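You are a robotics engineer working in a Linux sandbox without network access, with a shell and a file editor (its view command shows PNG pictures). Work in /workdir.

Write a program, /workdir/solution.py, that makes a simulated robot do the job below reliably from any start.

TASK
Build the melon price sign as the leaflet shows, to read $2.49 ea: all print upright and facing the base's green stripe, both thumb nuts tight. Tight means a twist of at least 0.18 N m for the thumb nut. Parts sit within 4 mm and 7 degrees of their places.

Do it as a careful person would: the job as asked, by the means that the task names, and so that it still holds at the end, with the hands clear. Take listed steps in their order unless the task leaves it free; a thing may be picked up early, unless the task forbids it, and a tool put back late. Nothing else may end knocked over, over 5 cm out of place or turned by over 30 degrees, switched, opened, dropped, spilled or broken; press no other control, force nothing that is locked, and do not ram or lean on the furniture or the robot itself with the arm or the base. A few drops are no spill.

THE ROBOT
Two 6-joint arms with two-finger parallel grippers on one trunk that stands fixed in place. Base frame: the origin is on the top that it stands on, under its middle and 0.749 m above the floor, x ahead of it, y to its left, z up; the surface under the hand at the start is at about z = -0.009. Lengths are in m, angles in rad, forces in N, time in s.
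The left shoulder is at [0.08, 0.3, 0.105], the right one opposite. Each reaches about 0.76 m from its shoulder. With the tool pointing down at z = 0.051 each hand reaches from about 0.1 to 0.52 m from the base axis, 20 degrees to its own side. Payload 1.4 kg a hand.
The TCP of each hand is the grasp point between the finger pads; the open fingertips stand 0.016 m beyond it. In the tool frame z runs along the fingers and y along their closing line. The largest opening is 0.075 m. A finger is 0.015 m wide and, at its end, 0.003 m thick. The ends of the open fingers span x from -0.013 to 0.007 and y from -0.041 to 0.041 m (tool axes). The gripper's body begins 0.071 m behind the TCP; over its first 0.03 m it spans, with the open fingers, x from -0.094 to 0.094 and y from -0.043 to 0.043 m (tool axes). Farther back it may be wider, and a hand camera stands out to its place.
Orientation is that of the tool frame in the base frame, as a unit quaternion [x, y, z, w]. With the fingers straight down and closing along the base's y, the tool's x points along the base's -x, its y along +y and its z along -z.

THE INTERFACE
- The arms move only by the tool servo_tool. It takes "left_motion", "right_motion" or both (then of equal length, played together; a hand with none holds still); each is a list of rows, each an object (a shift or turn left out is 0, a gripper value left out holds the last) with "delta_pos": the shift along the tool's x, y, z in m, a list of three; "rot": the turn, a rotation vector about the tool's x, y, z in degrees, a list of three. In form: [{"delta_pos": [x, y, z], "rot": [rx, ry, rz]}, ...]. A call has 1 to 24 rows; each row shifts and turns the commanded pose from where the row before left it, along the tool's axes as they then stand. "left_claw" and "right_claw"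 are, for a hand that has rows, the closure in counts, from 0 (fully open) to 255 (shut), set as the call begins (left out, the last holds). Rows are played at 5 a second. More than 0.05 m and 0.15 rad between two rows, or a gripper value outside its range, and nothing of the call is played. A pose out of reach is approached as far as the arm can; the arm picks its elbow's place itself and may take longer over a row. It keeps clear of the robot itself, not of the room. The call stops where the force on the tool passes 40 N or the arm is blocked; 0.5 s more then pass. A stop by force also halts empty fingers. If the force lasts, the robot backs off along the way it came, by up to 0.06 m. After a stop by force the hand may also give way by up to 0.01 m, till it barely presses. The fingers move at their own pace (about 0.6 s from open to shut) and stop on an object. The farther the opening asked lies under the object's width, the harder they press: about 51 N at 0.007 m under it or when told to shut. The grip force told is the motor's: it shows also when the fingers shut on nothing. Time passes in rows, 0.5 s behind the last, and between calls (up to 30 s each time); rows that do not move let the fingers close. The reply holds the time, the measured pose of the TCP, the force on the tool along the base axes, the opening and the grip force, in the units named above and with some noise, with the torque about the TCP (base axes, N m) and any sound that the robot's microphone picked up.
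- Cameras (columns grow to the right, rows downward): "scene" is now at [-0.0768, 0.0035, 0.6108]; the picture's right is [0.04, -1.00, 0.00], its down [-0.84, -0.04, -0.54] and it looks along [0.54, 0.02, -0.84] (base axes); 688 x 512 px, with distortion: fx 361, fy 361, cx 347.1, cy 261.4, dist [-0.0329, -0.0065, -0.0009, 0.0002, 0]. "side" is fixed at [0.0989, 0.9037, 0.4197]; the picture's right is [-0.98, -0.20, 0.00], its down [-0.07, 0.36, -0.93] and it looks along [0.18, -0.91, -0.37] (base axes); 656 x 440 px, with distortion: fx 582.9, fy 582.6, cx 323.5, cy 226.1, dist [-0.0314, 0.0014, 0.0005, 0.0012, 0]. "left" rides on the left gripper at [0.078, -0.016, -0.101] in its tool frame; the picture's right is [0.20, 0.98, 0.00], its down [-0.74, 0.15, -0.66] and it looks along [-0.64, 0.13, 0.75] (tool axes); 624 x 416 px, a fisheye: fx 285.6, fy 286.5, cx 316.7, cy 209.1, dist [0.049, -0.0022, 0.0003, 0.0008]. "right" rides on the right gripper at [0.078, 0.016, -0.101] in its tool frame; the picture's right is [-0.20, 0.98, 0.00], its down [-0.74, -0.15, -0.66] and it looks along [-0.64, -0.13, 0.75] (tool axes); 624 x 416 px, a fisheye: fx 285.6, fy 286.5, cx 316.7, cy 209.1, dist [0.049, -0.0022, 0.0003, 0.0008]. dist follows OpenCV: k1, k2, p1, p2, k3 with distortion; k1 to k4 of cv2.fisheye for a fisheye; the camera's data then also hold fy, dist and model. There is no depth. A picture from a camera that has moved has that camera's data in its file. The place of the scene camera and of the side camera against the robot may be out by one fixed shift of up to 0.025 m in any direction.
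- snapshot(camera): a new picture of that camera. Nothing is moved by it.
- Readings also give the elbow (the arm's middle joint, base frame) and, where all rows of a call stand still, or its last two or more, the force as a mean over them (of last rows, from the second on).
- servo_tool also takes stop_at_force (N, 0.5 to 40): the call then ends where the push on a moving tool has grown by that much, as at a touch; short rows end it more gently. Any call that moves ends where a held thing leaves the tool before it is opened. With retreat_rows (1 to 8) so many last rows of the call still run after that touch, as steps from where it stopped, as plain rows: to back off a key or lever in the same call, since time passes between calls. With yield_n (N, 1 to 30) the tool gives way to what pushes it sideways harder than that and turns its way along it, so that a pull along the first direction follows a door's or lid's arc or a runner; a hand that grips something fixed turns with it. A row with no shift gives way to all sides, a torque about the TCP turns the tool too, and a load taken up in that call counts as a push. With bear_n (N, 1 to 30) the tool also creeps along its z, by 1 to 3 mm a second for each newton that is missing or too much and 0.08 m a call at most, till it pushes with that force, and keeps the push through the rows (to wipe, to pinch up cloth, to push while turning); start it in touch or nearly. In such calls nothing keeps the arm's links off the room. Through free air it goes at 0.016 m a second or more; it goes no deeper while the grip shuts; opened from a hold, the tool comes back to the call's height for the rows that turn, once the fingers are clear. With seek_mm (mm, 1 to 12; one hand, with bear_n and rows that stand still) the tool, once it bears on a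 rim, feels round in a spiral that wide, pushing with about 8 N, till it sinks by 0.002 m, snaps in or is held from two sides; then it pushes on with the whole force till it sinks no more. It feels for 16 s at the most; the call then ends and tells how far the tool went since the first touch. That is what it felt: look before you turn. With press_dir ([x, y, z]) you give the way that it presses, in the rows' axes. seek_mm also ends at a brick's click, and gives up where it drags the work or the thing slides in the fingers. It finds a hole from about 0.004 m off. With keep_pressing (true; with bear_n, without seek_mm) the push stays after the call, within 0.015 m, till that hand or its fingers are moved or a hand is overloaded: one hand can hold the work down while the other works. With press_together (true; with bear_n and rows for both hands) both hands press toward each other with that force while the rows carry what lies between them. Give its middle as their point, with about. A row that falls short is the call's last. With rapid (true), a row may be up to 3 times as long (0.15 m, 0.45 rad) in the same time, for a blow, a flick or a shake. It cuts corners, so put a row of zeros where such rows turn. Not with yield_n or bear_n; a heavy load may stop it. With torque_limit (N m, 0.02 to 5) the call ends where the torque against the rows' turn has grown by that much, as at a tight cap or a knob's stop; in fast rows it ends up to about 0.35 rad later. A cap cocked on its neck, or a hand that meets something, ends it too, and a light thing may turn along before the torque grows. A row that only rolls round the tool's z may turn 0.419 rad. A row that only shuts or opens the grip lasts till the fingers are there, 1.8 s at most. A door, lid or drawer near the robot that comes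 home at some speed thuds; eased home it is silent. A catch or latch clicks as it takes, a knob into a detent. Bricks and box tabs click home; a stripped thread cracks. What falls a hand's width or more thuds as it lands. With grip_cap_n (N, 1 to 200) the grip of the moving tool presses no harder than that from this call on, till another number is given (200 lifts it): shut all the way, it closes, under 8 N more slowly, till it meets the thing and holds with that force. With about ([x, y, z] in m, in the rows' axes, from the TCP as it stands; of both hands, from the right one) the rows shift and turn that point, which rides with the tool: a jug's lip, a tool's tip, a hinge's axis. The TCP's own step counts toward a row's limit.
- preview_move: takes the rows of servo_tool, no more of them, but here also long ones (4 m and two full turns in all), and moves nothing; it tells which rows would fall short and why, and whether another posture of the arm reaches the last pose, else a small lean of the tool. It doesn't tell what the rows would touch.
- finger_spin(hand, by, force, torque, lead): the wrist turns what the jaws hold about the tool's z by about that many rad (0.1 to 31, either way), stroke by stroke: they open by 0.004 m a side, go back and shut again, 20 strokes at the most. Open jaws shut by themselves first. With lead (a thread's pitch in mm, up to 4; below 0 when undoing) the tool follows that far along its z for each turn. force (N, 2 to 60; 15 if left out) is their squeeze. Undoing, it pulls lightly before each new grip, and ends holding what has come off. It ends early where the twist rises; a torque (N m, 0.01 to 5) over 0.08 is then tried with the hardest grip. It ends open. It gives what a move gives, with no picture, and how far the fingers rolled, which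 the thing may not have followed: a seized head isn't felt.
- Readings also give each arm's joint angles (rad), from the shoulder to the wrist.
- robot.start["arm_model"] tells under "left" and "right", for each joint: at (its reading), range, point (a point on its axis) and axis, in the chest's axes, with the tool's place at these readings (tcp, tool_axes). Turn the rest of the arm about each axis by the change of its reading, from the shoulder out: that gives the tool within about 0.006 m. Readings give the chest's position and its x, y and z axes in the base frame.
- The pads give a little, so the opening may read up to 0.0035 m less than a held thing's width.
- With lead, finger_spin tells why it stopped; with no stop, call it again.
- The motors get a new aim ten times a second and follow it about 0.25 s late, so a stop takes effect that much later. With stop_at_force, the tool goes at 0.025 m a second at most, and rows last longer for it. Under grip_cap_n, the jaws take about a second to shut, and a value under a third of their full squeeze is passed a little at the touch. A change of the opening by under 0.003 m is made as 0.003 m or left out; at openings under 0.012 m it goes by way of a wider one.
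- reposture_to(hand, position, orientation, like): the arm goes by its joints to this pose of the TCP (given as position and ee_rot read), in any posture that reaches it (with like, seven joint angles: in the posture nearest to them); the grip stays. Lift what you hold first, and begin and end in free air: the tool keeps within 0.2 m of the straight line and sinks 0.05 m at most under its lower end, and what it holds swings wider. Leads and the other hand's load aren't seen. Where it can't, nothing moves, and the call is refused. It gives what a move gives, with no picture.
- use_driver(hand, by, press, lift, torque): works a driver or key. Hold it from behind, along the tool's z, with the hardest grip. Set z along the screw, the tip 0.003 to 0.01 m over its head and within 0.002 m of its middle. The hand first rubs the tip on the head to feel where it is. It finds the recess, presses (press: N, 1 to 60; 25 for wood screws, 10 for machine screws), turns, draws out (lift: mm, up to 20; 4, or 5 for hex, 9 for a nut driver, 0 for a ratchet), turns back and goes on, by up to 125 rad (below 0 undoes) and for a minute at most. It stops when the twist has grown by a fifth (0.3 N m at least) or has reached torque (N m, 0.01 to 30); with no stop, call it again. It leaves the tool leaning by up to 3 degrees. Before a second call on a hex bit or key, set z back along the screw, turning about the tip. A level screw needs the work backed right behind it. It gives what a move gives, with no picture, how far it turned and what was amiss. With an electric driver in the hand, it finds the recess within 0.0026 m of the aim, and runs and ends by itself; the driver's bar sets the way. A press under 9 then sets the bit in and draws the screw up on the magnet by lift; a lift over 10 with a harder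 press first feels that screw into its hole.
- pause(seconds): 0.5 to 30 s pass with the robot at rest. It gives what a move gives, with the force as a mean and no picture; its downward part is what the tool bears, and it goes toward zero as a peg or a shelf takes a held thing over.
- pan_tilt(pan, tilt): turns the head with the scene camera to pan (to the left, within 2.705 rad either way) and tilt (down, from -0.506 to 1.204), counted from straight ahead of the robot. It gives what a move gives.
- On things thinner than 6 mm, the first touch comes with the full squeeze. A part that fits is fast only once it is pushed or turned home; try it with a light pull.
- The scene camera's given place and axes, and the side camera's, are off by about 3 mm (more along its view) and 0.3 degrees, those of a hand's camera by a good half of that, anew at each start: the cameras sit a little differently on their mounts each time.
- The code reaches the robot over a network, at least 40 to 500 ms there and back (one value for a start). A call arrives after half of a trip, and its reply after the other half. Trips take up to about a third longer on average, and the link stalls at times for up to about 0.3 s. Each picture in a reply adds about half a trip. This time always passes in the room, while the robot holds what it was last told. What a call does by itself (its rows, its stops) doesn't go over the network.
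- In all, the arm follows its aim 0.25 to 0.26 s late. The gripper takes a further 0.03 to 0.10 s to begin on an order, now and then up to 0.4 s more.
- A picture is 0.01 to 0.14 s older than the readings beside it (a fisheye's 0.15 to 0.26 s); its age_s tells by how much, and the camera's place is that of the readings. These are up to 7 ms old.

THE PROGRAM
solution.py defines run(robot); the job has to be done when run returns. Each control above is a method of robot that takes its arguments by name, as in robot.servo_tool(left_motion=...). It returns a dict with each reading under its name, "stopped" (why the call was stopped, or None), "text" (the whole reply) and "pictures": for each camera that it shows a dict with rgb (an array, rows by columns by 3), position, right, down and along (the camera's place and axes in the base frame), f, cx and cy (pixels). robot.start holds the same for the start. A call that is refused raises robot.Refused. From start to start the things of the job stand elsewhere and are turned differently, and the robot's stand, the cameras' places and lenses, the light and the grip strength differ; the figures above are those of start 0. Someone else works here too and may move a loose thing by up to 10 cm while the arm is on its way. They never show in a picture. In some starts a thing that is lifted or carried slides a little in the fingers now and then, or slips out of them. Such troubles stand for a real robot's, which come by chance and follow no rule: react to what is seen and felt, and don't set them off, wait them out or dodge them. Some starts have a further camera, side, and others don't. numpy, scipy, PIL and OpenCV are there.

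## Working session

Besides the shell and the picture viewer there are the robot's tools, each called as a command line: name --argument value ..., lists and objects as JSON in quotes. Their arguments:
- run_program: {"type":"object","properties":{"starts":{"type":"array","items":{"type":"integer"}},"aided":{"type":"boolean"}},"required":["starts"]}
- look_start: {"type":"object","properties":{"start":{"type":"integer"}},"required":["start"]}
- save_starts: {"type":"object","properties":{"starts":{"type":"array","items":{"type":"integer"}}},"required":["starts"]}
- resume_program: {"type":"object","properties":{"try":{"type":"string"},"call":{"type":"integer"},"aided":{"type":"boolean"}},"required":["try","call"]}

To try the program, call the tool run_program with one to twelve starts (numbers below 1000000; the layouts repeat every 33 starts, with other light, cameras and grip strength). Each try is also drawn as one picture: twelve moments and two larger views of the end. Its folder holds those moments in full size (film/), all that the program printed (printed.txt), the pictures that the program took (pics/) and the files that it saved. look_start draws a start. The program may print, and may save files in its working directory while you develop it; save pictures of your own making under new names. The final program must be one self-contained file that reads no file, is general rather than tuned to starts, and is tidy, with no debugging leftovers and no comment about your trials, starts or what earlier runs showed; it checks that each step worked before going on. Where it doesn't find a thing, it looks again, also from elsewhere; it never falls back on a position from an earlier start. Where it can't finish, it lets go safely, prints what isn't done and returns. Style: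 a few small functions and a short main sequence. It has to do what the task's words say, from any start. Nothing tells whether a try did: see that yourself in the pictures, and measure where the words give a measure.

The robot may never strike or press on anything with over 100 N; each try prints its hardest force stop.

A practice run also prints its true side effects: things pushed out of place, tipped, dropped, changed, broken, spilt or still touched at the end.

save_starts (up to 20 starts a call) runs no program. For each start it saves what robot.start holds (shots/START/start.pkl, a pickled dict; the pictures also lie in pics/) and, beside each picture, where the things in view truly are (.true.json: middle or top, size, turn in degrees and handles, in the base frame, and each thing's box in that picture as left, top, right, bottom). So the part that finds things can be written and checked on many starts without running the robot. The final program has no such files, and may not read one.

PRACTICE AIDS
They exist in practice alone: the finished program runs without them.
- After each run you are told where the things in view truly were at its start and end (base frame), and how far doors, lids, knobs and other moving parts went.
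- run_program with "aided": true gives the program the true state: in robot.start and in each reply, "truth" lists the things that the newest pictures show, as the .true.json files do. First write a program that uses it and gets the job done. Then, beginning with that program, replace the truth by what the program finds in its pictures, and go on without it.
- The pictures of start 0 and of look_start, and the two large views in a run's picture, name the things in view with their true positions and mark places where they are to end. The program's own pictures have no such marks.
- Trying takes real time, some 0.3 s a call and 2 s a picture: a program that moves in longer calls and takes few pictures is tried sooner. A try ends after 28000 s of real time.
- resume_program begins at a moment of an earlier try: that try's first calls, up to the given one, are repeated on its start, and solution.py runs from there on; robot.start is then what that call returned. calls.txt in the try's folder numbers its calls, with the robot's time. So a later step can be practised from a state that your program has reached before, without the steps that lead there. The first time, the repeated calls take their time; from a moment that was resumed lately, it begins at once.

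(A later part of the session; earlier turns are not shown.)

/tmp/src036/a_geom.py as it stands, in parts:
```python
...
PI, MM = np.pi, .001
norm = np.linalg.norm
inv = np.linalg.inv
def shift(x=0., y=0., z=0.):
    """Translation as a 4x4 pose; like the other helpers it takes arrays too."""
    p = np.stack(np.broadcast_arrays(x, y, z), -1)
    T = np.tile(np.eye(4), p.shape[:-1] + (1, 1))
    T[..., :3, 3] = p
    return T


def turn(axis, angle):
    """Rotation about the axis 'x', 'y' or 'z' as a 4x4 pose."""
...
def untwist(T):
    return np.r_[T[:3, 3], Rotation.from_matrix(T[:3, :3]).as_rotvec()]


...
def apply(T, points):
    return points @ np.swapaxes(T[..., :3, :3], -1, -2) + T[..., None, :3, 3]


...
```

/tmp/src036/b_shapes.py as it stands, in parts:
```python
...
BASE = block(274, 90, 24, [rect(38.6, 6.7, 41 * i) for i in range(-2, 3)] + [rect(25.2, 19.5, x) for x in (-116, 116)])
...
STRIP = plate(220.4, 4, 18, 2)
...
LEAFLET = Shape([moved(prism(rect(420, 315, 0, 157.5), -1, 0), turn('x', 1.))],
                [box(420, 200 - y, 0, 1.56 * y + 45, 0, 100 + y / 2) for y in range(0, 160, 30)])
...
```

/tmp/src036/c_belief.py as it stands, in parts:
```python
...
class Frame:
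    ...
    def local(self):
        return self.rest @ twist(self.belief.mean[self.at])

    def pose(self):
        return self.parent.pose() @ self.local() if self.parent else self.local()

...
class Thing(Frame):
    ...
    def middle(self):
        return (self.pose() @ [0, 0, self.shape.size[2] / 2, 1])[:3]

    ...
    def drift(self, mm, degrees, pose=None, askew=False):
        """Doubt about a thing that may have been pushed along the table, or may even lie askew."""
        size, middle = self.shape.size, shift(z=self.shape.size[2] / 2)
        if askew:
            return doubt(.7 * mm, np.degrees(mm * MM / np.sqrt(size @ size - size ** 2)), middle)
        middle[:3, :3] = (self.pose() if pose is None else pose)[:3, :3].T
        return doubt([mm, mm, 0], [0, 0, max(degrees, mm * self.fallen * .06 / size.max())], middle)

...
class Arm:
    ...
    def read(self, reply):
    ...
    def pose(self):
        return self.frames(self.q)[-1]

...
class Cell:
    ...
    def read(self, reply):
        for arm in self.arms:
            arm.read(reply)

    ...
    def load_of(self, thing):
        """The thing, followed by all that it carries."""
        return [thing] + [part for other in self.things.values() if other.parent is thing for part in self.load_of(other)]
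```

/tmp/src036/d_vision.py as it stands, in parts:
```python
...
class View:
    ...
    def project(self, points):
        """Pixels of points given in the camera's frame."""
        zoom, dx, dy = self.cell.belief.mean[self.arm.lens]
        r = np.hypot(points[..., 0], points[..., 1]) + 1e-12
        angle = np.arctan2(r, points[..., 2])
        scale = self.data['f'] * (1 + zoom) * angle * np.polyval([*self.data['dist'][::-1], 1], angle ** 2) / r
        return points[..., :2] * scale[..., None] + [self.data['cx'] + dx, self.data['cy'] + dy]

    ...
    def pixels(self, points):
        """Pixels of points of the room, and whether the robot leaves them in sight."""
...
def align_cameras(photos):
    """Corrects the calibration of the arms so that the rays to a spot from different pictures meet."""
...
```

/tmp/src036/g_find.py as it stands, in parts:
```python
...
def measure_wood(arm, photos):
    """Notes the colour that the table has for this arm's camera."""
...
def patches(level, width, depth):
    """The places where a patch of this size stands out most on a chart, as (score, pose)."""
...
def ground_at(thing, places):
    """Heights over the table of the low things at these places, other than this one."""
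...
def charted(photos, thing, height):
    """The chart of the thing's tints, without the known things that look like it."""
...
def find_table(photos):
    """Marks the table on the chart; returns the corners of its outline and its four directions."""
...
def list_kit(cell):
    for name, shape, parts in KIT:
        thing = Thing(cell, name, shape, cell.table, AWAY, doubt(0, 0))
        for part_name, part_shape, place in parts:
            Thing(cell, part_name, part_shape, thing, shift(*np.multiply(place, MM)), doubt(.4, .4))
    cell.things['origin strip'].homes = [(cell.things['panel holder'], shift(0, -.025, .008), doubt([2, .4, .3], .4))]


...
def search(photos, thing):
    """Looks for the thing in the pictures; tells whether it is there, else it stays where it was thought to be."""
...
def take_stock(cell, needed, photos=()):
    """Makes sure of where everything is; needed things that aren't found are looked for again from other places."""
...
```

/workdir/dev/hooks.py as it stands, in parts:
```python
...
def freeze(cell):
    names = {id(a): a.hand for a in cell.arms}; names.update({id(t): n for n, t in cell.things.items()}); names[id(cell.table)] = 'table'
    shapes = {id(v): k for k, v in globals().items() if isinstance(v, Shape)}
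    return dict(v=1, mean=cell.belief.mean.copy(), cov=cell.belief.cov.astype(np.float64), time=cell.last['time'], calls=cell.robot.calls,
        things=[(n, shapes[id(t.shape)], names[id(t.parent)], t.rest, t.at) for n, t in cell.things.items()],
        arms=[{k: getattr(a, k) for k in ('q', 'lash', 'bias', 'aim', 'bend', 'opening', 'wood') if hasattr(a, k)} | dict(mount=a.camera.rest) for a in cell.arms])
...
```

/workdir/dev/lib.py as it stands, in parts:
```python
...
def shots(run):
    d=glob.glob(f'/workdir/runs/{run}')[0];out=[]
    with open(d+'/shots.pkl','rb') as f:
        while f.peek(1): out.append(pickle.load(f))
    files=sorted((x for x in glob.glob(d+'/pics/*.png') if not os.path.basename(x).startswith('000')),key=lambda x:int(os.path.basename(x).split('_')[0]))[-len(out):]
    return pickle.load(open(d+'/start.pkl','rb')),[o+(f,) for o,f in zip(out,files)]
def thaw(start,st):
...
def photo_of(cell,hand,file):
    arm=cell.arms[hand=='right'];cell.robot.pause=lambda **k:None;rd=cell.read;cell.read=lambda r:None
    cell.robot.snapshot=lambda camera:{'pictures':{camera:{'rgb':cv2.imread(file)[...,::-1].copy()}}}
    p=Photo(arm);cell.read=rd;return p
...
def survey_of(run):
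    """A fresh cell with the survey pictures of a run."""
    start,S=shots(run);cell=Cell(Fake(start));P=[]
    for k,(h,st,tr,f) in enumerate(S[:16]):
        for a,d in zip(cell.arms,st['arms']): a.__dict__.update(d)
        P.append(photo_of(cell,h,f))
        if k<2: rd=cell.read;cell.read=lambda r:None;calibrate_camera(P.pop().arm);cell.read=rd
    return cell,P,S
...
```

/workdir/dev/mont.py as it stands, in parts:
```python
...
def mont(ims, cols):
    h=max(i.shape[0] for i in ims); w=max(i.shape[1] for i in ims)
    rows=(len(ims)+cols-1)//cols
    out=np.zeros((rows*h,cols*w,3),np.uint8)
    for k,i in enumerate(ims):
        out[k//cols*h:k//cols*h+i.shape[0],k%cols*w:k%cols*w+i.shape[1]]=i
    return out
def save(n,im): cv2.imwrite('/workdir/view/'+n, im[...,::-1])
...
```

```bash
cd /workdir; cat src/d_vision.py
```

```text
# ---------------------------------------------------------------- measuring with edges

def camera_pose(picture):
    T = shift(*picture['position'])
    T[:3, :3] = Rotation.from_matrix(np.transpose([picture[k] for k in ('right', 'down', 'along')])).as_matrix()
    return T


def hidden(eye, points, thing, own):
    """Which points the thing hides from the eye; own marks those that lie on the thing itself."""
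    found = np.zeros(len(points), bool)
    for T, half in thing.solids():
        origin, rays = (eye - T[:3, 3]) @ T[:3, :3], (points - eye) @ T[:3, :3] + 1e-12
        a, b = (-half + 2e-4 - origin) / rays, (half - 2e-4 - origin) / rays
        enter, leave = np.minimum(a, b).max(1), np.maximum(a, b).min(1)
        found |= (0 < enter) & (enter < leave) & (np.where(own, leave, enter) < 1)
    return found


class View:
    """What a hand's camera is expected to show from where it is now."""

    def __init__(self, arm):
        self.arm, self.cell = arm, arm.cell
        self.data = arm.cell.robot.start['pictures'][arm.hand]
        self.postures = [(other.q, other.bend) for other in self.cell.arms]
        self.covers, self.eye = list(self.robot_covers()), arm.camera.pose()[:3, 3]

    def __enter__(self):
        """Within a with block the arms count as standing where they stood for this view."""
        now = [(other.q, other.bend) for other in self.cell.arms]
        for other, (other.q, other.bend) in zip(self.cell.arms, self.postures):
            other.wobble(1)
        self.postures = now
        return self

    def __exit__(self, *error):
        self.__enter__()

    def project(self, points):
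        """Pixels of points given in the camera's frame."""
        zoom, dx, dy = self.cell.belief.mean[self.arm.lens]
        r = np.hypot(points[..., 0], points[..., 1]) + 1e-12
        angle = np.arctan2(r, points[..., 2])
        scale = self.data['f'] * (1 + zoom) * angle * np.polyval([*self.data['dist'][::-1], 1], angle ** 2) / r
        return points[..., :2] * scale[..., None] + [self.data['cx'] + dx, self.data['cy'] + dy]

    def rays(self, pixels):
        """Directions in the camera's frame in which the pixels look."""
        offsets, table = (pixels - [self.data['cx'], self.data['cy']]) / self.data['f'], np.linspace(0, 1.4, 100)
        r = norm(offsets, axis=1) + 1e-9
        angle = np.interp(r, table * np.polyval([*self.data['dist'][::-1], 1], table ** 2), table)
        return np.c_[offsets * (np.sin(angle) / r)[:, None], np.cos(angle)]

    def robot_covers(self):
        """For the lens rim and each piece of the robot: the pixels it covers, and its bounding planes on the near side."""
        rim = np.ones(self.data['rgb'].shape[:2], np.uint8)
        cv2.circle(rim, (round(self.data['cx']), round(self.data['cy'])), round(1.14 * self.data['f']), 0, -1)
        rim[[0, -1]] = rim[:, [0, -1]] = 1
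        yield rim, np.zeros((0, 3)), np.zeros(0)
        for arm in self.cell.arms:
            frames = inv(self.arm.camera.pose()) @ arm.frames(arm.q)
            for link, balls in arm_balls(arm.hand, arm.opening):
                points = apply(frames[link], (balls[:, None, :3] + balls[:, None, 3:] * SPHERE).reshape(-1, 3))
                normals = SPHERE @ frames[link][:3, :3].T
                bounds = (points @ normals.T).max(0)
                points = points[points[:, 2] > np.maximum(.3 * norm(points, axis=1), .035)]
                if len(points) > 2:
                    hull = cv2.convexHull(self.project(points).round().astype(np.int32))
                    cover = cv2.polylines(cv2.fillConvexPoly(np.zeros_like(rim), hull, 1), [hull], True, 1, 4)
                    yield cover, normals[bounds < 0], bounds[bounds < 0] + .006 * (arm is self.arm and arm.opening < .008)

    def pixels(self, points):
        """Pixels of points of the room, and whether the robot leaves them in sight."""
        local = apply(inv(self.arm.camera.pose()), points)
        pixels, seen = self.project(local), np.ones(local.shape[:-1], bool)
        index = np.clip(pixels, 0, np.array(self.data['rgb'].shape[1::-1]) - 1).astype(int)
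        for cover, normals, bounds in self.covers:
            covered = seen & (cover[index[..., 1], index[..., 0]] > 0)
            seen[covered] = (local[covered] @ normals.T > bounds - .001).any(1)
        return pixels, seen

    def in_sight(self, thing, points):
        """Pixels of points given in the thing's frame, and whether nothing but the thing itself hides them."""
        points = apply(thing.pose(), points)
        pixels, seen = self.pixels(points)
        for other in self.cell.things.values():
            seen &= (other is thing) | ~hidden(self.eye, points.reshape(-1, 3), other, False).reshape(seen.shape)
        return pixels, seen

    def edges(self, things):
        """Visible edge samples: pixel, normal, kind, edge number, owner, pixel shift per uncertain number."""
        camera, camera_sway, found = self.arm.camera.pose(), self.arm.camera.sway(), []
        to_camera, eye = inv(camera), camera[:3, 3]
        for owner, thing in enumerate(things):
            T, edges = thing.pose(), thing.shape.edges
            points = apply(T, edges[:, :3])
            facing = (edges[:, 6:12].reshape(-1, 2, 3) @ ((eye - points) @ T[:3, :3])[..., None])[..., 0] > 0
            pixels, keep = self.pixels(points)
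            keep &= facing.any(1) & ~(facing.all(1) & (edges[:, 12] == ROUND))
            for part in self.cell.load_of(thing)[1:]:
                filled = (np.abs(apply(inv(part.pose()), points)) <= part.shape.size / [2, 2, 1] + .003).all(1)
                keep &= ~(filled & (edges[:, 12] == HOLE))
            along = self.project(apply(to_camera @ T, edges[:, :3] + edges[:, 3:6])) - pixels
            length = norm(along, axis=1) + 1e-9
            grain = np.hypot(1, .08 / norm(points - eye, axis=1))
            spacing = grain * (2 if thing.parent in self.cell.arms else 3.5)
            keep &= np.diff(np.floor(np.cumsum(np.minimum(length / spacing, 1) * keep)), prepend=0) > 0
            normals = along[:, ::-1] * [-1, 1] * (grain / length)[:, None]
            points, pixels, normals, grain = (values[keep] for values in (points, pixels, normals, grain[:, None]))
            nudged = self.project(apply(to_camera, points[:, None] + 1e-5 * np.eye(3))) - pixels[:, None]
            slope = (nudged @ normals[..., None])[..., 0] / 1e-5
            H = np.c_[slope, np.cross(points, slope)] @ (thing.sway() - camera_sway)
            H[:, self.arm.lens] = np.c_[((pixels - [self.data['cx'], self.data['cy']]) * normals).sum(1), normals]
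            found.append(np.c_[points, pixels, normals, edges[keep, 12:], np.full(len(H), owner), H / grain ** 2])
        found = np.vstack(found)
        for thing in self.cell.things.values():
            if len(found):
                found = found[~hidden(eye, found[:, :3], thing, thing in things and found[:, 9] == things.index(thing))]
        return found[:, 3:5], found[:, 5:7], *found[:, 7:10].T.astype(int), found[:, 10:]


SPHERE = np.array([p / norm(p) for p in itertools.product((-1, 0, 1), repeat=3) if any(p)])
SLIDES = np.kron([[-.008], [.008], [-.016], [.016]], [[0, 0, 1], [1, 0, 0]])


def best_fit(A, offsets, weights, starts, widths):
    """Soft matching of predicted edges to candidate offsets from many starts; returns the best."""
    for width in widths:
        pull = weights * np.exp(-.5 * ((offsets - (starts @ A.T)[..., None]) / width) ** 2)
        total = pull.sum(2) + .15
        trust, target = 1 - .15 / total, (pull * offsets).sum(2) / total
        stiffness = max(2 * width, 1) ** 2 * np.eye(A.shape[1]) + (A.T * trust[:, None]) @ A
        starts = np.linalg.solve(stiffness, (target @ A)[..., None])[..., 0]
    best = np.argmax(np.log(total).sum(1) - (starts ** 2).sum(1))
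    return starts[best], trust[best], target[best] / (trust[best] + 1e-9)


class Photo(View):
    """A new picture of a hand's camera."""

    def __init__(self, arm):
        arm.cell.read(arm.cell.robot.pause(seconds=.5))
        super().__init__(arm)
        self.rgb = arm.cell.robot.snapshot(camera=arm.hand)['pictures'][arm.hand]['rgb']
        self.light = cv2.GaussianBlur(255 * (self.rgb.astype(np.float32) / 255) ** 2.2, (0, 0), .6)
        self.expected, self.found, self.surprise = collections.Counter(), collections.Counter(), 0

    def colours(self, thing, points):
        """Colours at rows of points of the thing, and whether these are in sight."""
        pixels, seen = self.in_sight(thing, points)
        return log_colours(sample(cv2.GaussianBlur(self.rgb, (3, 3), .7), pixels)) - self.arm.wood, seen

    def contrasts(self, pixels, normals, kinds, reach):
        """Offsets and weights of the strongest steps in colour along each normal."""
        steps = np.arange(-reach - 1.5, reach + 1.6, .5)
        lines = pixels[:, None] + steps[:, None] * normals[:, None]
        side = normals[:, None, ::-1] * [1, -1]
        colour = np.mean([cv2.remap(self.light, (lines + k * side).astype(np.float32), None, cv2.INTER_LINEAR,
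                                    borderMode=cv2.BORDER_REPLICATE) for k in range(-2, 3)], 0)
        change = colour[:, 2:] - colour[:, :-2]
        size = np.sqrt((change ** 2).mean(2)) * ((kinds[:, None] != HOLE) | (change.sum(2) > 0))
        a, b, c = size[:, :-2], size[:, 1:-1], size[:, 2:]
        strength = ((b > a) & (b >= c)) * b / np.sqrt(colour[:, 2:-2].mean(2) + 20)
        offsets = steps[2:-2] + np.clip(.25 * (a - c) / np.minimum(a - 2 * b + c, -1e-6), -1, 1)
        best = np.arange(len(pixels))[:, None], np.argsort(-strength, 1)[:, :6 if reach > 5 else 2]
        return offsets[best], strength[best] ** 3 / (strength[best] ** 3 + .027)

    def match(self, things, least=.55):
        """Fits the edges of things to the picture; the belief keeps the fit if enough of them are there."""
        belief = self.cell.belief
        pixels, normals, kinds, numbers, owners, H = self.edges(things)
        if len(H) < 10:
            return 0
        prior, root = belief.mean, belief.root()
        widest = min(36, 3 * np.percentile(norm(H @ root, axis=1), 90) + 3)
        z = np.zeros(len(prior))
        for stage, reach in enumerate([r for r in (widest, widest / 4, widest / 10) if r > 2.5] + [2]):
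            if stage:
                belief.mean = prior + root @ z
                pixels, normals, kinds, numbers, owners, H = self.edges(things)
                belief.mean = prior
                if len(H) < 10:
                    return 0
            A = H @ root
            offsets, weights = self.contrasts(pixels, normals, kinds, reach)
            offsets += (A @ z)[:, None]
            some = slice(None, None, 1 + len(A) // 250 * (reach > 4))
            power, modes = (part[..., -24:] for part in np.linalg.eigh(A.T @ A / len(A)))
            scatter = self.cell.random.normal(size=(80 if reach > 10 else 25 if reach > 4 else 1, 24))
            scatter[0] = 0
            starts = z @ modes + scatter / np.sqrt(1 + bool(stage) * np.abs(power) * (4 / reach) ** 2)
            widths = np.geomspace(max(reach / 4.5, .8), max(reach / 24, .7), 8 if reach > 4 else 4)
            fit, trust, target = best_fit(A[some] @ modes, offsets[some], weights[some], starts, widths)
            z = modes @ fit
        worth = 1 / np.sqrt(3 + np.bincount(numbers)[numbers])
        for owner, thing in enumerate(things):
            self.expected[thing], self.found[thing] = worth @ (owners == owner), worth @ ((owners == owner) & (trust > .5))
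        share, self.surprise = np.average(trust > .5, weights=worth), z @ z
        if share > least:
            weight = trust / (.2 + .06 * np.bincount(numbers, trust)[numbers])
            spread = inv(np.eye(len(z)) + A.T * weight @ A)
            belief.mean, belief.cov = prior + root @ spread @ (A.T * weight @ target), root @ spread @ root.T
        return share

    def share(self, thing):
        return self.found[thing] / max(self.expected[thing], 3)

    def lacks(self, thing, least=.4):
        found, expected = (sum(counts[part] for part in self.cell.load_of(thing)) for counts in (self.found, self.expected))
        return expected > 8 and found < least * expected

    def match_loosely(self, thing, things, noise, jumps=(0,)):
        """Like match, but lets the thing have moved by a jump and the noise where that explains clearly more edges."""
        belief, outcomes = self.cell.belief, []
        prior = belief.mean, belief.cov
        for loose, jump in [(False, 0)] + [(True, jump) for jump in jumps]:
            belief.mean, belief.cov = prior
            thing.loosen(noise * loose)
            belief.mean[thing.at[:3]] += jump
            share = self.match(things)
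            count = sum(self.expected[t] for t in things)
            missing = (1 - share) * count + loose * (.07 * count + 1.5) + .3 * self.surprise
            if not loose or (share > (.82 if np.any(jump) else .6) and count > .7 * outcomes[0][1]):
                outcomes.append((missing, count, belief.mean, belief.cov, self.expected.copy(), self.found.copy()))
            if share > .88 or count < 8:
                break
        _, _, belief.mean, belief.cov, self.expected, self.found = min(outcomes, key=lambda outcome: outcome[0])
        if belief.mean is not outcomes[0][2]:
            note('   moved', getattr(thing, 'name', 'ARM'), np.array([o[:2] for o in outcomes]).ravel(), 1000 * (belief.mean - prior[0])[thing.at[:12]][-6:])

    def match_slid(self, thing):
        """Tries whether a held thing that fits poorly has slid a long way between the fingers."""
        if thing.parent in self.cell.arms and self.share(thing) < .85:
            self.match_loosely(thing, [thing], thing.slide(3, 3), SLIDES)

    def match_ends(self, thing):
        """Slides the strip along itself onto its lime colour; edges tell little about that."""
        (length, depth, height), belief = thing.shape.size, self.cell.belief
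        x, shifts, eye = np.arange(-170, 171) * MM, np.arange(-45, 46) * MM, apply(inv(thing.pose()), self.eye)[0]
        colours, seen = self.colours(thing, np.stack(np.broadcast_arrays(x, [[-MM], [0], [MM]], height / 2), -1))
        overhang = np.abs(x - eye[0]) / max(abs(2 * eye[1] / depth), abs(2 * eye[2] / height - 1), 1)
        votes = seen.all(0) * np.clip(limeness(colours).max(0) / .12 - 1.8, -1, 1)
        scores = (np.abs(x - shifts[:, None]) < length / 2 + overhang) @ votes - .2 * np.abs(shifts) / MM
        if scores.max() > max(scores[45] + 2, 35) and self.share(thing) > .55:
            note('   ends', thing.name, shifts[np.argmax(scores)] * 1000, scores.max(), scores[45])
            thing.loosen(doubt([2, 0, 0], 0))
            belief.mean[thing.at[0]] += shifts[np.argmax(scores)]
            self.match([thing])

    def match_arm(self):
        """Lets the arm be off by more than usual where that puts a whole picture right."""
        things = list(self.cell.things.values())
        if self.match(things, least=1) < .6 and sum(self.expected.values()) > 60:
            self.match_loosely(self.arm, things, 8 * np.diag(WOBBLE))
        self.expected, self.found = collections.Counter(), collections.Counter()

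    def match_all(self):
        self.match_arm()
        roots = [thing for thing in self.cell.things.values() if thing.root() is thing]
        sizes = {thing: len(self.edges(self.cell.load_of(thing))[0]) for thing in roots}
        for thing in sorted(filter(sizes.get, roots), key=sizes.get, reverse=True):
            if thing.parent in self.cell.arms:
                self.match_loosely(thing, [thing], thing.slide(3, 4))
            else:
                thing.loosen(thing.drift(.2, .03))
                self.match_loosely(thing, self.cell.load_of(thing), thing.drift(4, 2, askew=thing.fallen))
            for part in self.cell.load_of(thing)[1:]:
                if part.shape in (POST, BAR) and self.expected[part] > 8 and self.share(part) < .7:
                    self.match_loosely(part, [part], 5 * part.play())
        return self


def look(arm, sought=None):
    """Takes a picture and corrects the belief with all known things that it shows; searches wider for a sought one."""
    photo = Photo(arm).match_all()
    if sought:
        photo.match_slid(sought)
    if sought and sought.root() is not sought and photo.share(sought) < .7:
        photo.match_loosely(sought, [sought], 2 * sought.play())
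    if sought and photo.lacks(sought) and sought.root().parent is arm.cell.table:
        photo.match_loosely(sought.root(), arm.cell.load_of(sought.root()), sought.root().drift(12, 3))
    if sought and sought.shape is STRIP and sought.parent is not arm.other():
        photo.match_ends(sought)
    return photo


def seen_share(photos, thing):
    """The share of the thing's edges that matched pictures have where they should be."""
    return (sum(photo.found[thing] for photo in photos) + 1) / (sum(photo.expected[thing] for photo in photos) + 1)


def common_spots(photos):
    """Spots seen in two pictures: the numbers of both pictures and the two rays."""
    sift, matcher, spots, pairs = cv2.SIFT_create(1200, contrastThreshold=.02), cv2.BFMatcher(), [], []
    for photo in photos:
        keys, looks = sift.detectAndCompute(photo.rgb, 1 - np.max([cover for cover, *_ in photo.covers], 0))
        spots.append((photo.rays(np.reshape([key.pt for key in keys], (-1, 2))), looks))
    for (i, (rays, looks)), (j, (other_rays, other_looks)) in itertools.combinations(enumerate(spots), 2):
        if min(len(rays), len(other_rays)) > 2:
            forth, back = ({a.queryIdx: a.trainIdx for a, b in matcher.knnMatch(*two, 2) if a.distance < .72 * b.distance}
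                           for two in ((looks, other_looks), (other_looks, looks)))
            found = [np.r_[i, j, rays[a], other_rays[b]] for a, b in forth.items()
                     if back.get(b) == a and rays[a] @ other_rays[b] < .9999]
            pairs += found[::1 + len(found) // 40]
    pairs = np.reshape(pairs, (-1, 8))
    return pairs[:, :2].T.astype(int), np.array([pairs[:, 2:5], pairs[:, 5:]])


def align_cameras(photos):
    """Corrects the calibration of the arms so that the rays to a spot from different pictures meet."""
    belief, (numbers, rays) = photos[0].cell.belief, common_spots(photos)
    prior, root = belief.mean, belief.root()
    z = np.zeros(len(prior))
    for width in np.geomspace(.08, .005, 16):
        poses, sways = [], []
        for photo in photos:
            with photo:
                poses.append(photo.arm.camera.pose())
                sways.append(photo.arm.camera.sway() @ root)
        poses, sways = np.array(poses)[numbers], np.array(sways)[numbers]
        (a, b), eyes = (poses[..., :3, :3] @ rays[..., None])[..., 0], poses[..., :3, 3]
        moments = np.cross(eyes, [a, b])
        scale = norm(np.cross(eyes[1] - eyes[0], [a, b]), axis=(0, 2))
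        miss = (a * moments[1] + b * moments[0]).sum(1) / scale
        slope = np.c_[np.cross(b, a), np.cross(moments[1], a) + np.cross(b, moments[0])] / scale[:, None]
        A = (slope[:, None] @ (sways[1] - sways[0]))[:, 0]
        weight = 1e4 / (1 + (miss / width) ** 4)
        spread = inv(np.eye(len(z)) + A.T * weight @ A)
        z = spread @ (A.T * weight @ (A @ z - miss))
        belief.mean = prior + root @ z
    belief.cov = root @ spread @ root.T
```

```bash
cd /workdir/dev; cat > p183.py <<'E'
from lib import *
start,S=shots('035_start183')
for k in (272,368,371):
    cell=thaw(start,S[k][1]);p=cell.things['name panel'];h=cell.things['panel holder'];d=untwist(inv(h.pose())@p.pose());print(k,getattr(p.parent,'name',0),d[:3]*1000,np.degrees(d[3:]),h.pose()[:3,3])
ims=[]
for k in range(273,288):
    cell=thaw(start,S[k][1]);ph=photo_of(cell,S[k][0],S[k][3]);h=cell.things['panel holder']
    u=ph.project(apply(inv(ph.arm.camera.pose()),h.middle()[None]))[0]
    if 20<u[0]<604 and 20<u[1]<396:
        im=(255*(ph.rgb/255.)**.7).astype(np.uint8);im=cv2.getRectSubPix(im,(200,160),tuple(map(float,u)));ims.append(cv2.resize(im,None,fx=2,fy=2,interpolation=cv2.INTER_CUBIC));print(k,end=' ')
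save('a.png',mont(ims[:6],3))
E
python p183.py; cat mont.py | head -30
```

```text
272 panel holder [-0.54 24.45  4.3 ] [-0.41 -0.05 -0.05] [ 0.17 -0.14 -0.  ]
368 panel holder [ 0.75 25.84  4.35] [ 1.01 -0.04 -0.02] [ 0.17 -0.14 -0.  ]
371 panel holder [ 0.14 24.97  4.44] [-0.27 -0.03  0.01] [ 0.17 -0.14 -0.  ]
273 274 280 281 282 285 286 287 import pickle, cv2, numpy as np, sys
def load(s): return pickle.load(open(f'/workdir/shots/{s}/start.pkl','rb'))
def mont(ims, cols):
    h=max(i.shape[0] for i in ims); w=max(i.shape[1] for i in ims)
    rows=(len(ims)+cols-1)//cols
    out=np.zeros((rows*h,cols*w,3),np.uint8)
    for k,i in enumerate(ims):
        out[k//cols*h:k//cols*h+i.shape[0],k%cols*w:k%cols*w+i.shape[1]]=i
    return out
def save(n,im): cv2.imwrite('/workdir/view/'+n, im[...,::-1])
import json,glob
def truth(s):
    out=[]
    for f in sorted(glob.glob(f'/workdir/shots/{s}/pics/*.true.json')):
        for t in json.load(open(f))['things']:
            if not any(o['name']==t['name'] and np.allclose(o['centre'],t['centre'],atol=2e-3) for o in out): out.append(t)
    return out
def proj(p,X):
    X=np.atleast_2d(X);R=np.array([p['right'],p['down'],p['along']]);c=(X-p['position'])@R.T;k=p['dist']
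    if p['model']=='fisheye':
        r=np.hypot(c[:,0],c[:,1])+1e-12;t=np.arctan2(r,c[:,2]);s=t*(1+k[0]*t**2+k[1]*t**4+k[2]*t**6+k[3]*t**8)/r;x,y=c[:,0]*s,c[:,1]*s
    else:
        a,b=c[:,0]/c[:,2],c[:,1]/c[:,2];r=a*a+b*b;s=1+k[0]*r+k[1]*r*r
        x=a*s+2*k[2]*a*b+k[3]*(r+2*a*a);y=b*s+k[2]*(r+2*b*b)+2*k[3]*a*b
    return np.c_[p['f']*x+p['cx'],p['fy']*y+p['cy']]
def crop(im,x,y,w=120,k=5,g=.6):
    c=cv2.getRectSubPix(im,(w,w),(int(x)-.5,int(y)-.5));c=(255*(c/255.)**g).astype(np.uint8)
    return cv2.resize(c,None,fx=k,fy=k,interpolation=cv2.INTER_CUBIC)
```

```bash
cd /workdir/dev; awk '$1>=1400 && $1<=1940' ../runs/035_start183/log.txt | grep "choose panel h\|choose base"; cat > p183.py <<'E'
from lib import *
start,S=shots('035_start183')
for k in (272,290,305,320,335,350,368,371):
    cell=thaw(start,S[k][1]);p=cell.things['name panel'];h=cell.things['panel holder'];T=h.pose();print(k,T[:3,3]*1000,np.degrees(np.arctan2(T[1,0],T[0,0])))
E
python p183.py
```

```text
1411 choose base 2 [92.6 92.5  0. ]
1411 choose panel holder 3 [90.2 90.2 90.   0. ]
1672 choose base 2 [93.7 93.4  0. ]
1672 choose panel holder 3 [90.9 90.9 90.4  0. ]
1933 choose base 2 [92.6 92.6  0. ]
1933 choose panel holder 3 [90.2 89.6 89.5  0. ]
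272 [ 165.96 -143.     -3.51] -101.77445952992629
290 [ 166.61 -141.9    -3.57] 78.10375933094657
305 [ 166.61 -141.9    -3.57] 78.10375933094657
320 [ 166.61 -141.9    -3.57] 78.10375933094657
335 [ 166.5  -142.02   -3.66] 77.96893001306287
350 [ 166.5  -142.02   -3.66] 77.96893001306287
368 [ 166.54 -141.84   -3.68] -101.8824778708128
371 [ 166.14 -143.17   -3.71] -101.99635240953046
```

View /workdir/view/a.png

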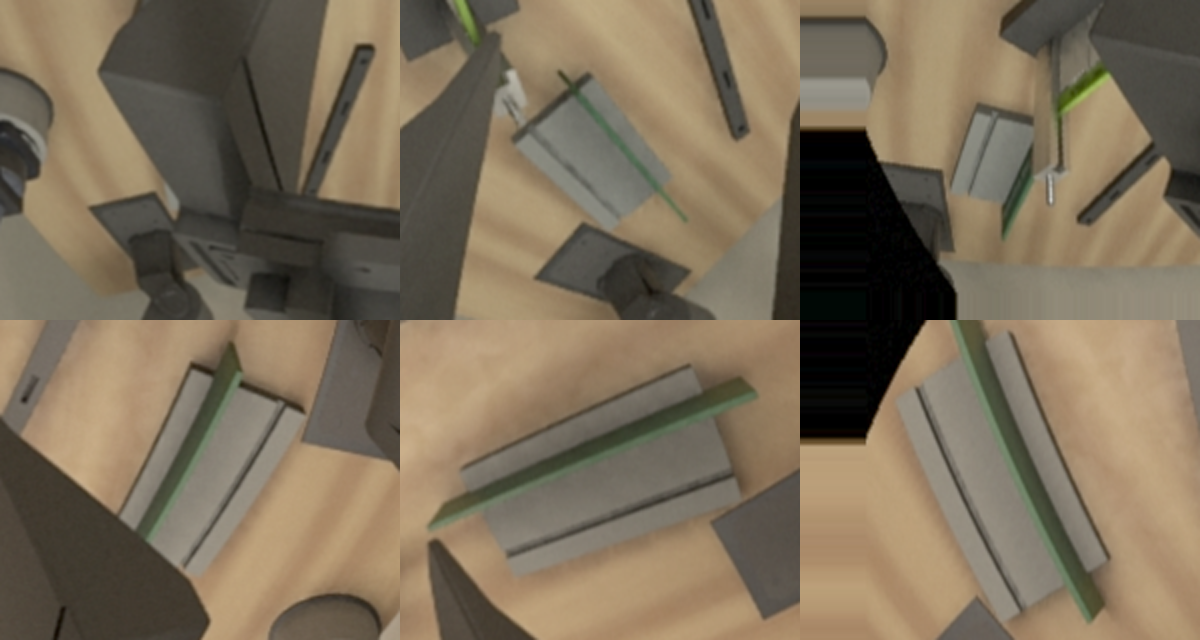

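```bash
cd /workdir; ./ed <<'E'
@@ g span
def standing_places(photos, thing):
==
def fallen_places(photos, thing):
==
def standing_places(photos, thing):
    """Guesses at where the thing stands on the table; if its outline doesn't tell front from back, it keeps its front."""
    cell, shape = thing.cell, thing.shape
    width, depth, height = (.42, .04, 0) if shape is LEAFLET else 2 * shape.boxes[0, 3:]
    lopsided = shape is LEAFLET or (shape is not BASE and len(cell.load_of(thing)) > 1)
    flips = turn('z', [0, PI]) @ shift(0, -depth / 2 * (shape is LEAFLET))
    places = [T @ flip for _, T in patches(charted(photos, thing, .7 * height), width, depth)
              for flip in flips if ground_at(thing, T) < .012]
    return [(cell.table, T, thing.drift(5, 2, T)) for T in places if lopsided or T[:, 0] @ thing.local()[:, 0] > 0]


E
cat /tmp/dry0.txt /tmp/dry1.txt | cut -c1-330
```

```text
0 view 4.4 $:l-25 2.:l-20 4:l-20 9:l-20 ea:l-20 post1:l-53 post1:l-25>r-140>l-40 post1:l-53 post2:l-20 view 3.7 origi:r-20 namep:r-25 1 view 4.3 $:l-5 2.:l-10 4:l-10 9:l5 ea:l-15 post1:l-35 post1:l-20 post1:l-20 post2:l-15 view 4.8 origi:r-20 namep:r-30 cross:r-30 
```

```bash
cd /workdir; sleep 150; cat /tmp/dry0.txt /tmp/dry1.txt | cut -c1-400; ls dev; cat dev/m3.py
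```

```text
0 view 4.4 $:l-25 2.:l-20 4:l-20 9:l-20 ea:l-20 post1:l-53 post1:l-25>r-140>l-40 post1:l-53 post2:l-20 view 3.7 origi:r-20 namep:r-25 cross:r-25 nut1:r-20 nut1:r-20 nut1:r-20 r144/14 nut2:l-20 l123/14 melon:l-25 start:l-25 sim 1046 s, cpu 76 s
2 view 4.3 $:r-10 2.:r-20 4:r-20 9:r-20 ea:r-20 post1:l-25 post1:l-25 post1:l-25 post2:r-45>l-120>r20 post2:r-45>l-120>r20 post2:l-120>r20 view 3.3 origi:r30 namep:r10 namep:r10>l-160>r-30 namep:l-160>r-30 cross:r-35 nut1:r-20 nut1:r-20 nut1:r-20 r130/14 nut2:r-20 r144/14 start:r-25 melon:l-40 sim 1093 s, cpu 83 s
4 view 4.6 $:r-10 2.:r-15 4:r-10 9:l5>r-140>l-30 9:l5>r-140>l-30 9:r-140>l-30 ea:l-10>r140>l-68 ea:l-10>r-120>l-20 1 view 4.3 $:l-5 2.:l-10 4:l-10 9:l5 ea:l-15 post1:l-35 post1:l-20 post1:l-20 post2:l-15 view 4.8 origi:r-20 namep:r-30 cross:r-30 nut1:l-25 nut1:l-20 nut1:l-20 l144/14 nut2:r-20 r130/14 start:l-30 melon:l-25 sim 957 s, cpu 69 s
3 view 3.8 $:r-20 2.:r-15 4:r-15 9:l-30 ea:l-25 post1:r-60>l-160>r-30 post1:r-53>l-98>r-20 post1:r-53>l-120>r-25 post1:r-53>l-98>r-25 post1:l-98>r-25 post2:l-35 view 1.8 origi:r-25 namep:r-35 cross:r35 nut1:r25>T nut1:r-25 nut1:r-25 r116/25 nut2:r25>T r110/19 melon:r25>l-160>r-35 melon:r25>l-160>r-40 melon:l-160>r-40 start:l-30>r140>l-75 start:l-30>r160>l-68 start:r160>l-82 sim 1174 s, cpu 99 s
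5 view 3.0 $:l0 2.:l-10 4:r-53 9:l10 ea:l-10 post1:l-15 post1:r-53 post1:r-53 post2:l-10 view 1.4 origi:r-15 namep:r-20 
a9.py
arr.py
au.py
au2.py
ba.py
ba20.pkl
ba31.pkl
ba6.pkl
ba8.pkl
body.py
c20.pkl
c31.pkl
c6.pkl
c8.pkl
cal.py
cov.py
crop.py
drag.py
dry.py
dry2.py
dryall.sh
e1.py
ed.py
ep.py
eq.py
evo.py
f0.py
f1.py
f2.py
f3.py
f4.py
f5.py
face.py
faces.pkl
faces.py
faces2.py
faces3.pkl
faces3.py
faces4.py
faces5.py
final.py
final034.py
fing.py
fq.py
fq2.py
fq3.py
fq4.py
fr.py
g3.py
g4.py
guard.py
guard2.py
hb.py
hb2.py
hb3.py
hooks.py
j1.py
judge.py
k1.py
ke.py
ke2.py
kin0.py
kin1.py
kin2.py
kin3.py
kin4.py
kin5.py
kin6.py
kin7.py
kin8.py
kin9.py
lagk.py
lagp.py
lagq.py
lay.py
lib.py
ln.py
ln2.py
m1.py
m2.py
m3.py
m4.py
m5.py
ma.py
mast.py
mast2.py
mont.py
multi.sh
n1.py
near.py
nh.py
nh2.py
nut184.py
nut184b.py
nutfit.py
nutmap.py
o.py
o1.py
o2.py
p1.py
p183.py
p2.py
p3.py
p4.py
p5.py
p6.py
pl.py
q.py
q1.py
r1.py
r2.py
r3.py
reach.py
rel.py
rep.py
rv.py
s1.py
shape.py
show.py
sil.py
sil2.py
slid.py
t1.py
t2.py
t3.py
tp.py
tr.py
tz.py
unseen.py
v0.py
v1.py
w1.py
w2.py
w3.py
_run = run
def run(robot):
    pickle.dump(dict(robot.start), open('start.pkl', 'wb')); _init = Cell.__init__
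    def init(s, r): _init(s, r); s.last = r.start; CELL[:] = [s]
    Cell.__init__ = init; _run(Spy(robot))
```

```bash
cd /workdir/dev; cat > st.py <<'E'
exec(open("/workdir/dev/lib.py").read())
for run in sys.argv[1:]:
    cell,P,S=survey_of(run);start,S=shots(run)
    n=next(k for k,s in enumerate(S) if s[1]['things'])
    P=[]
    for h,st,tr,f in S[2:n]:
        for a,d in zip(cell.arms,st['arms']): a.__dict__.update({k:v for k,v in d.items() if k!='wood'})
        P.append(photo_of(cell,h,f))
    align_cameras(P[:10]);[measure_wood(a,P[:10]) for a in cell.arms];find_table(P);list_kit(cell);take_stock(cell,list(cell.things.values()),P)
    ref=thaw(start,S[n][1])
    print(run,[(t.name,round(1000*norm(t.middle()-ref.things[t.name].middle()),1),int(round(t.pose()[:,0]@ref.things[t.name].pose()[:,0]))) for t in cell.things.values() if t.parent is cell.table or t.shape is STRIP])
E
python st.py 035_start183 035_start189 035_start186 | sed 's/np.float64//g'
```

```text
035_start183 [('base', (0.4), 1), ('tile holder', (0.4), 1), ('post holder', (0.6), 1), ('panel holder', (0.4), 1), ('leaflet', (0.6), 1), ('origin strip', (0.8), 1), ('cross bar', (0.5), 1), ('nut 1', (0.6), 1), ('nut 2', (0.5), 1)]Traceback (most recent call last):
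  File "/workdir/dev/st.py", line 9, in <module>
    align_cameras(P[:10]);[measure_wood(a,P[:10]) for a in cell.arms];find_table(P);list_kit(cell);take_stock(cell,list(cell.things.values()),P)
                                                                                                   ~~~~~~~~~~^^^^^^^^^^^^^^^^^^^^^^^^^^^^^^^^^^^
  File "/workdir/src/g_find.py", line 381, in take_stock
    photos = photos or survey(cell, NARROW_VIEWS + WIDE_VIEWS, aside)
                       ~~~~~~^^^^^^^^^^^^^^^^^^^^^^^^^^^^^^^^^^^^^^^^
  File "/workdir/src/g_find.py", line 321, in survey
    park_both(cell)
    ~~~~~~~~~^^^^^^
  File "/workdir/src/e_motion.py", line 145, in park_both
    make_way(arm, [arm.other().q])
    ~~~~~~~~^^^^^^^^^^^^^^^^^^^^^^
  File "/workdir/src/e_motion.py", line 139, in make_way
    return any(np.abs(arm.q - q).max() < .1 or reach(arm, q) for q in parks[order])
  File "/workdir/src/e_motion.py", line 139, in <genexpr>
    return any(np.abs(arm.q - q).max() < .1 or reach(arm, q) for q in parks[order])
                                               ~~~~~^^^^^^^^
  File "/workdir/src/e_motion.py", line 116, in reach
    if arm.drive(path[:-1] + [path[-1] + lead(arm, *[arm.q, *path][-2:])]):
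       ~~~~~~~~~^^^^^^^^^^^^^^^^^^^^^^^^^^^^^^^^^^^^^^^^^^^^^^^^^^^^^^^^^^
  File "/workdir/src/c_belief.py", line 251, in drive
    played = self.play(rows, **options)
  File "/workdir/src/c_belief.py", line 228, in play
    reply = self.cell.robot.servo_tool(**{self.hand + '_motion': rows[i:i + 24]}, **options)
            ^^^^^^^^^^^^^^^^^^^^^^^^^^
AttributeError: 'Fake' object has no attribute 'servo_tool'
```

```bash
cd /workdir; grep "choose" runs/035_start189/log.txt | head -14; cd dev; python st.py 035_start186 035_start187 035_start184 2>&1| sed 's/np.float64//g' | tail -4
```

```text
  75 choose base 2 [96.6  0. ]
  75 choose tile holder 4 [84.2  0. ]
  75 choose post holder 6 [0]
  75 choose panel holder 2 [89.2 65.5  0. ]
  75 choose leaflet 6 [80.5 74.  61.9  0. ]
  75 choose origin strip 2 [92.7  0. ]
  75 choose cross bar 1 [94.5  0. ]
  75 choose nut 1 2 [89.1 89.1  0. ]
  75 choose nut 2 1 [89.1  0. ]
 176 choose post holder 0 [0]
 235 choose post holder 2 [86.7  0. ]
2814 choose base 3 [95.3 95.2  0. ]
2814 choose tile holder 3 [87.1 87.   0. ]
2814 choose post holder 3 [97.1 67.2 66.3  0. ]
035_start186 [('base', (0.2), 1), ('tile holder', (0.1), 1), ('post holder', (0.1), 1), ('panel holder', (0.3), 1), ('leaflet', (0.9), 1), ('origin strip', (0.2), 1), ('cross bar', (0.1), 1), ('nut 1', (0.1), 1), ('nut 2', (0.2), 1)]
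035_start187 [('base', (0.3), 1), ('tile holder', (0.5), 1), ('post holder', (0.5), 1), ('panel holder', (0.1), 1), ('leaflet', (0.6), 1), ('origin strip', (2.0), -1), ('cross bar', (0.1), -1), ('nut 1', (0.2), 1), ('nut 2', (0.2), 1)]
035_start184 [('base', (0.2), 1), ('tile holder', (0.2), 1), ('post holder', (0.2), 1), ('panel holder', (0.2), 1), ('leaflet', (0.2), 1), ('origin strip', (0.5), 1), ('cross bar', (0.3), -1), ('nut 1', (0.2), 1), ('nut 2', (0.2), 1)]
```

```bash
cd /workdir; for f in runs/0{26,28,29,30,35}_start*/log.txt; do awk -v f=$f '/PLAN|FACE/{exit} /choose/{ if ($0 ~ /\[0\]/) print f, $0}' $f; done; cd dev; cat > st2.py <<'E'
exec(open("/workdir/dev/lib.py").read())
run=sys.argv[1]
cell,P,S=survey_of(run);start,S=shots(run)
n=next(k for k,s in enumerate(S) if s[1]['things'])
P=[]
for h,st,tr,f in S[2:n]:
    for a,d in zip(cell.arms,st['arms']): a.__dict__.update({k:v for k,v in d.items() if k!='wood'})
    P.append(photo_of(cell,h,f))
align_cameras(P[:10]);[measure_wood(a,P[:10]) for a in cell.arms];find_table(P);list_kit(cell)
for k in('base','tile holder'): search(P,cell.things[k])
t=cell.things['post holder'];ref=thaw(start,S[70][1]).things['post holder'].pose();print(ref[:2,3],np.degrees(np.arctan2(ref[1,0],ref[0,0])))
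L=charted(P,t,.7*.024);print([(round(float(s),2),T[:2,3],round(np.degrees(np.arctan2(T[1,0],T[0,0])))) for s,T in patches(L,.28,.06)])
ims=[cv2.cvtColor(np.uint8(L[::-1,::-1]*255),cv2.COLOR_GRAY2RGB)]
for p in P:
    with p: u,s=p.pixels(ref[None,:3,3])
    if s[0]: ims.append((255*(p.rgb/255.)**.7).astype(np.uint8))
print(len(ims));save('a.png',mont(ims[:4],2))
E
python st2.py 035_start189
```

```text
runs/026_start128/log.txt   86 choose post holder 6 [0]
runs/028_start139/log.txt   96 choose post holder 6 [0]
runs/029_start150/log.txt   80 choose tile holder 4 [0]
runs/029_start150/log.txt  186 choose tile holder 0 [0]
runs/035_start172/log.txt   89 choose post holder 6 [0]
runs/035_start189/log.txt   75 choose post holder 6 [0]
runs/035_start189/log.txt  176 choose post holder 0 [0]
[0.42 0.46] -97.89577266558072
[(0.46, array([ 0.23, -0.17]), 88), (0.46, array([ 0.23, -0.2 ]), 88), (0.39, array([ 0.23, -0.13]), 88)]
9
```

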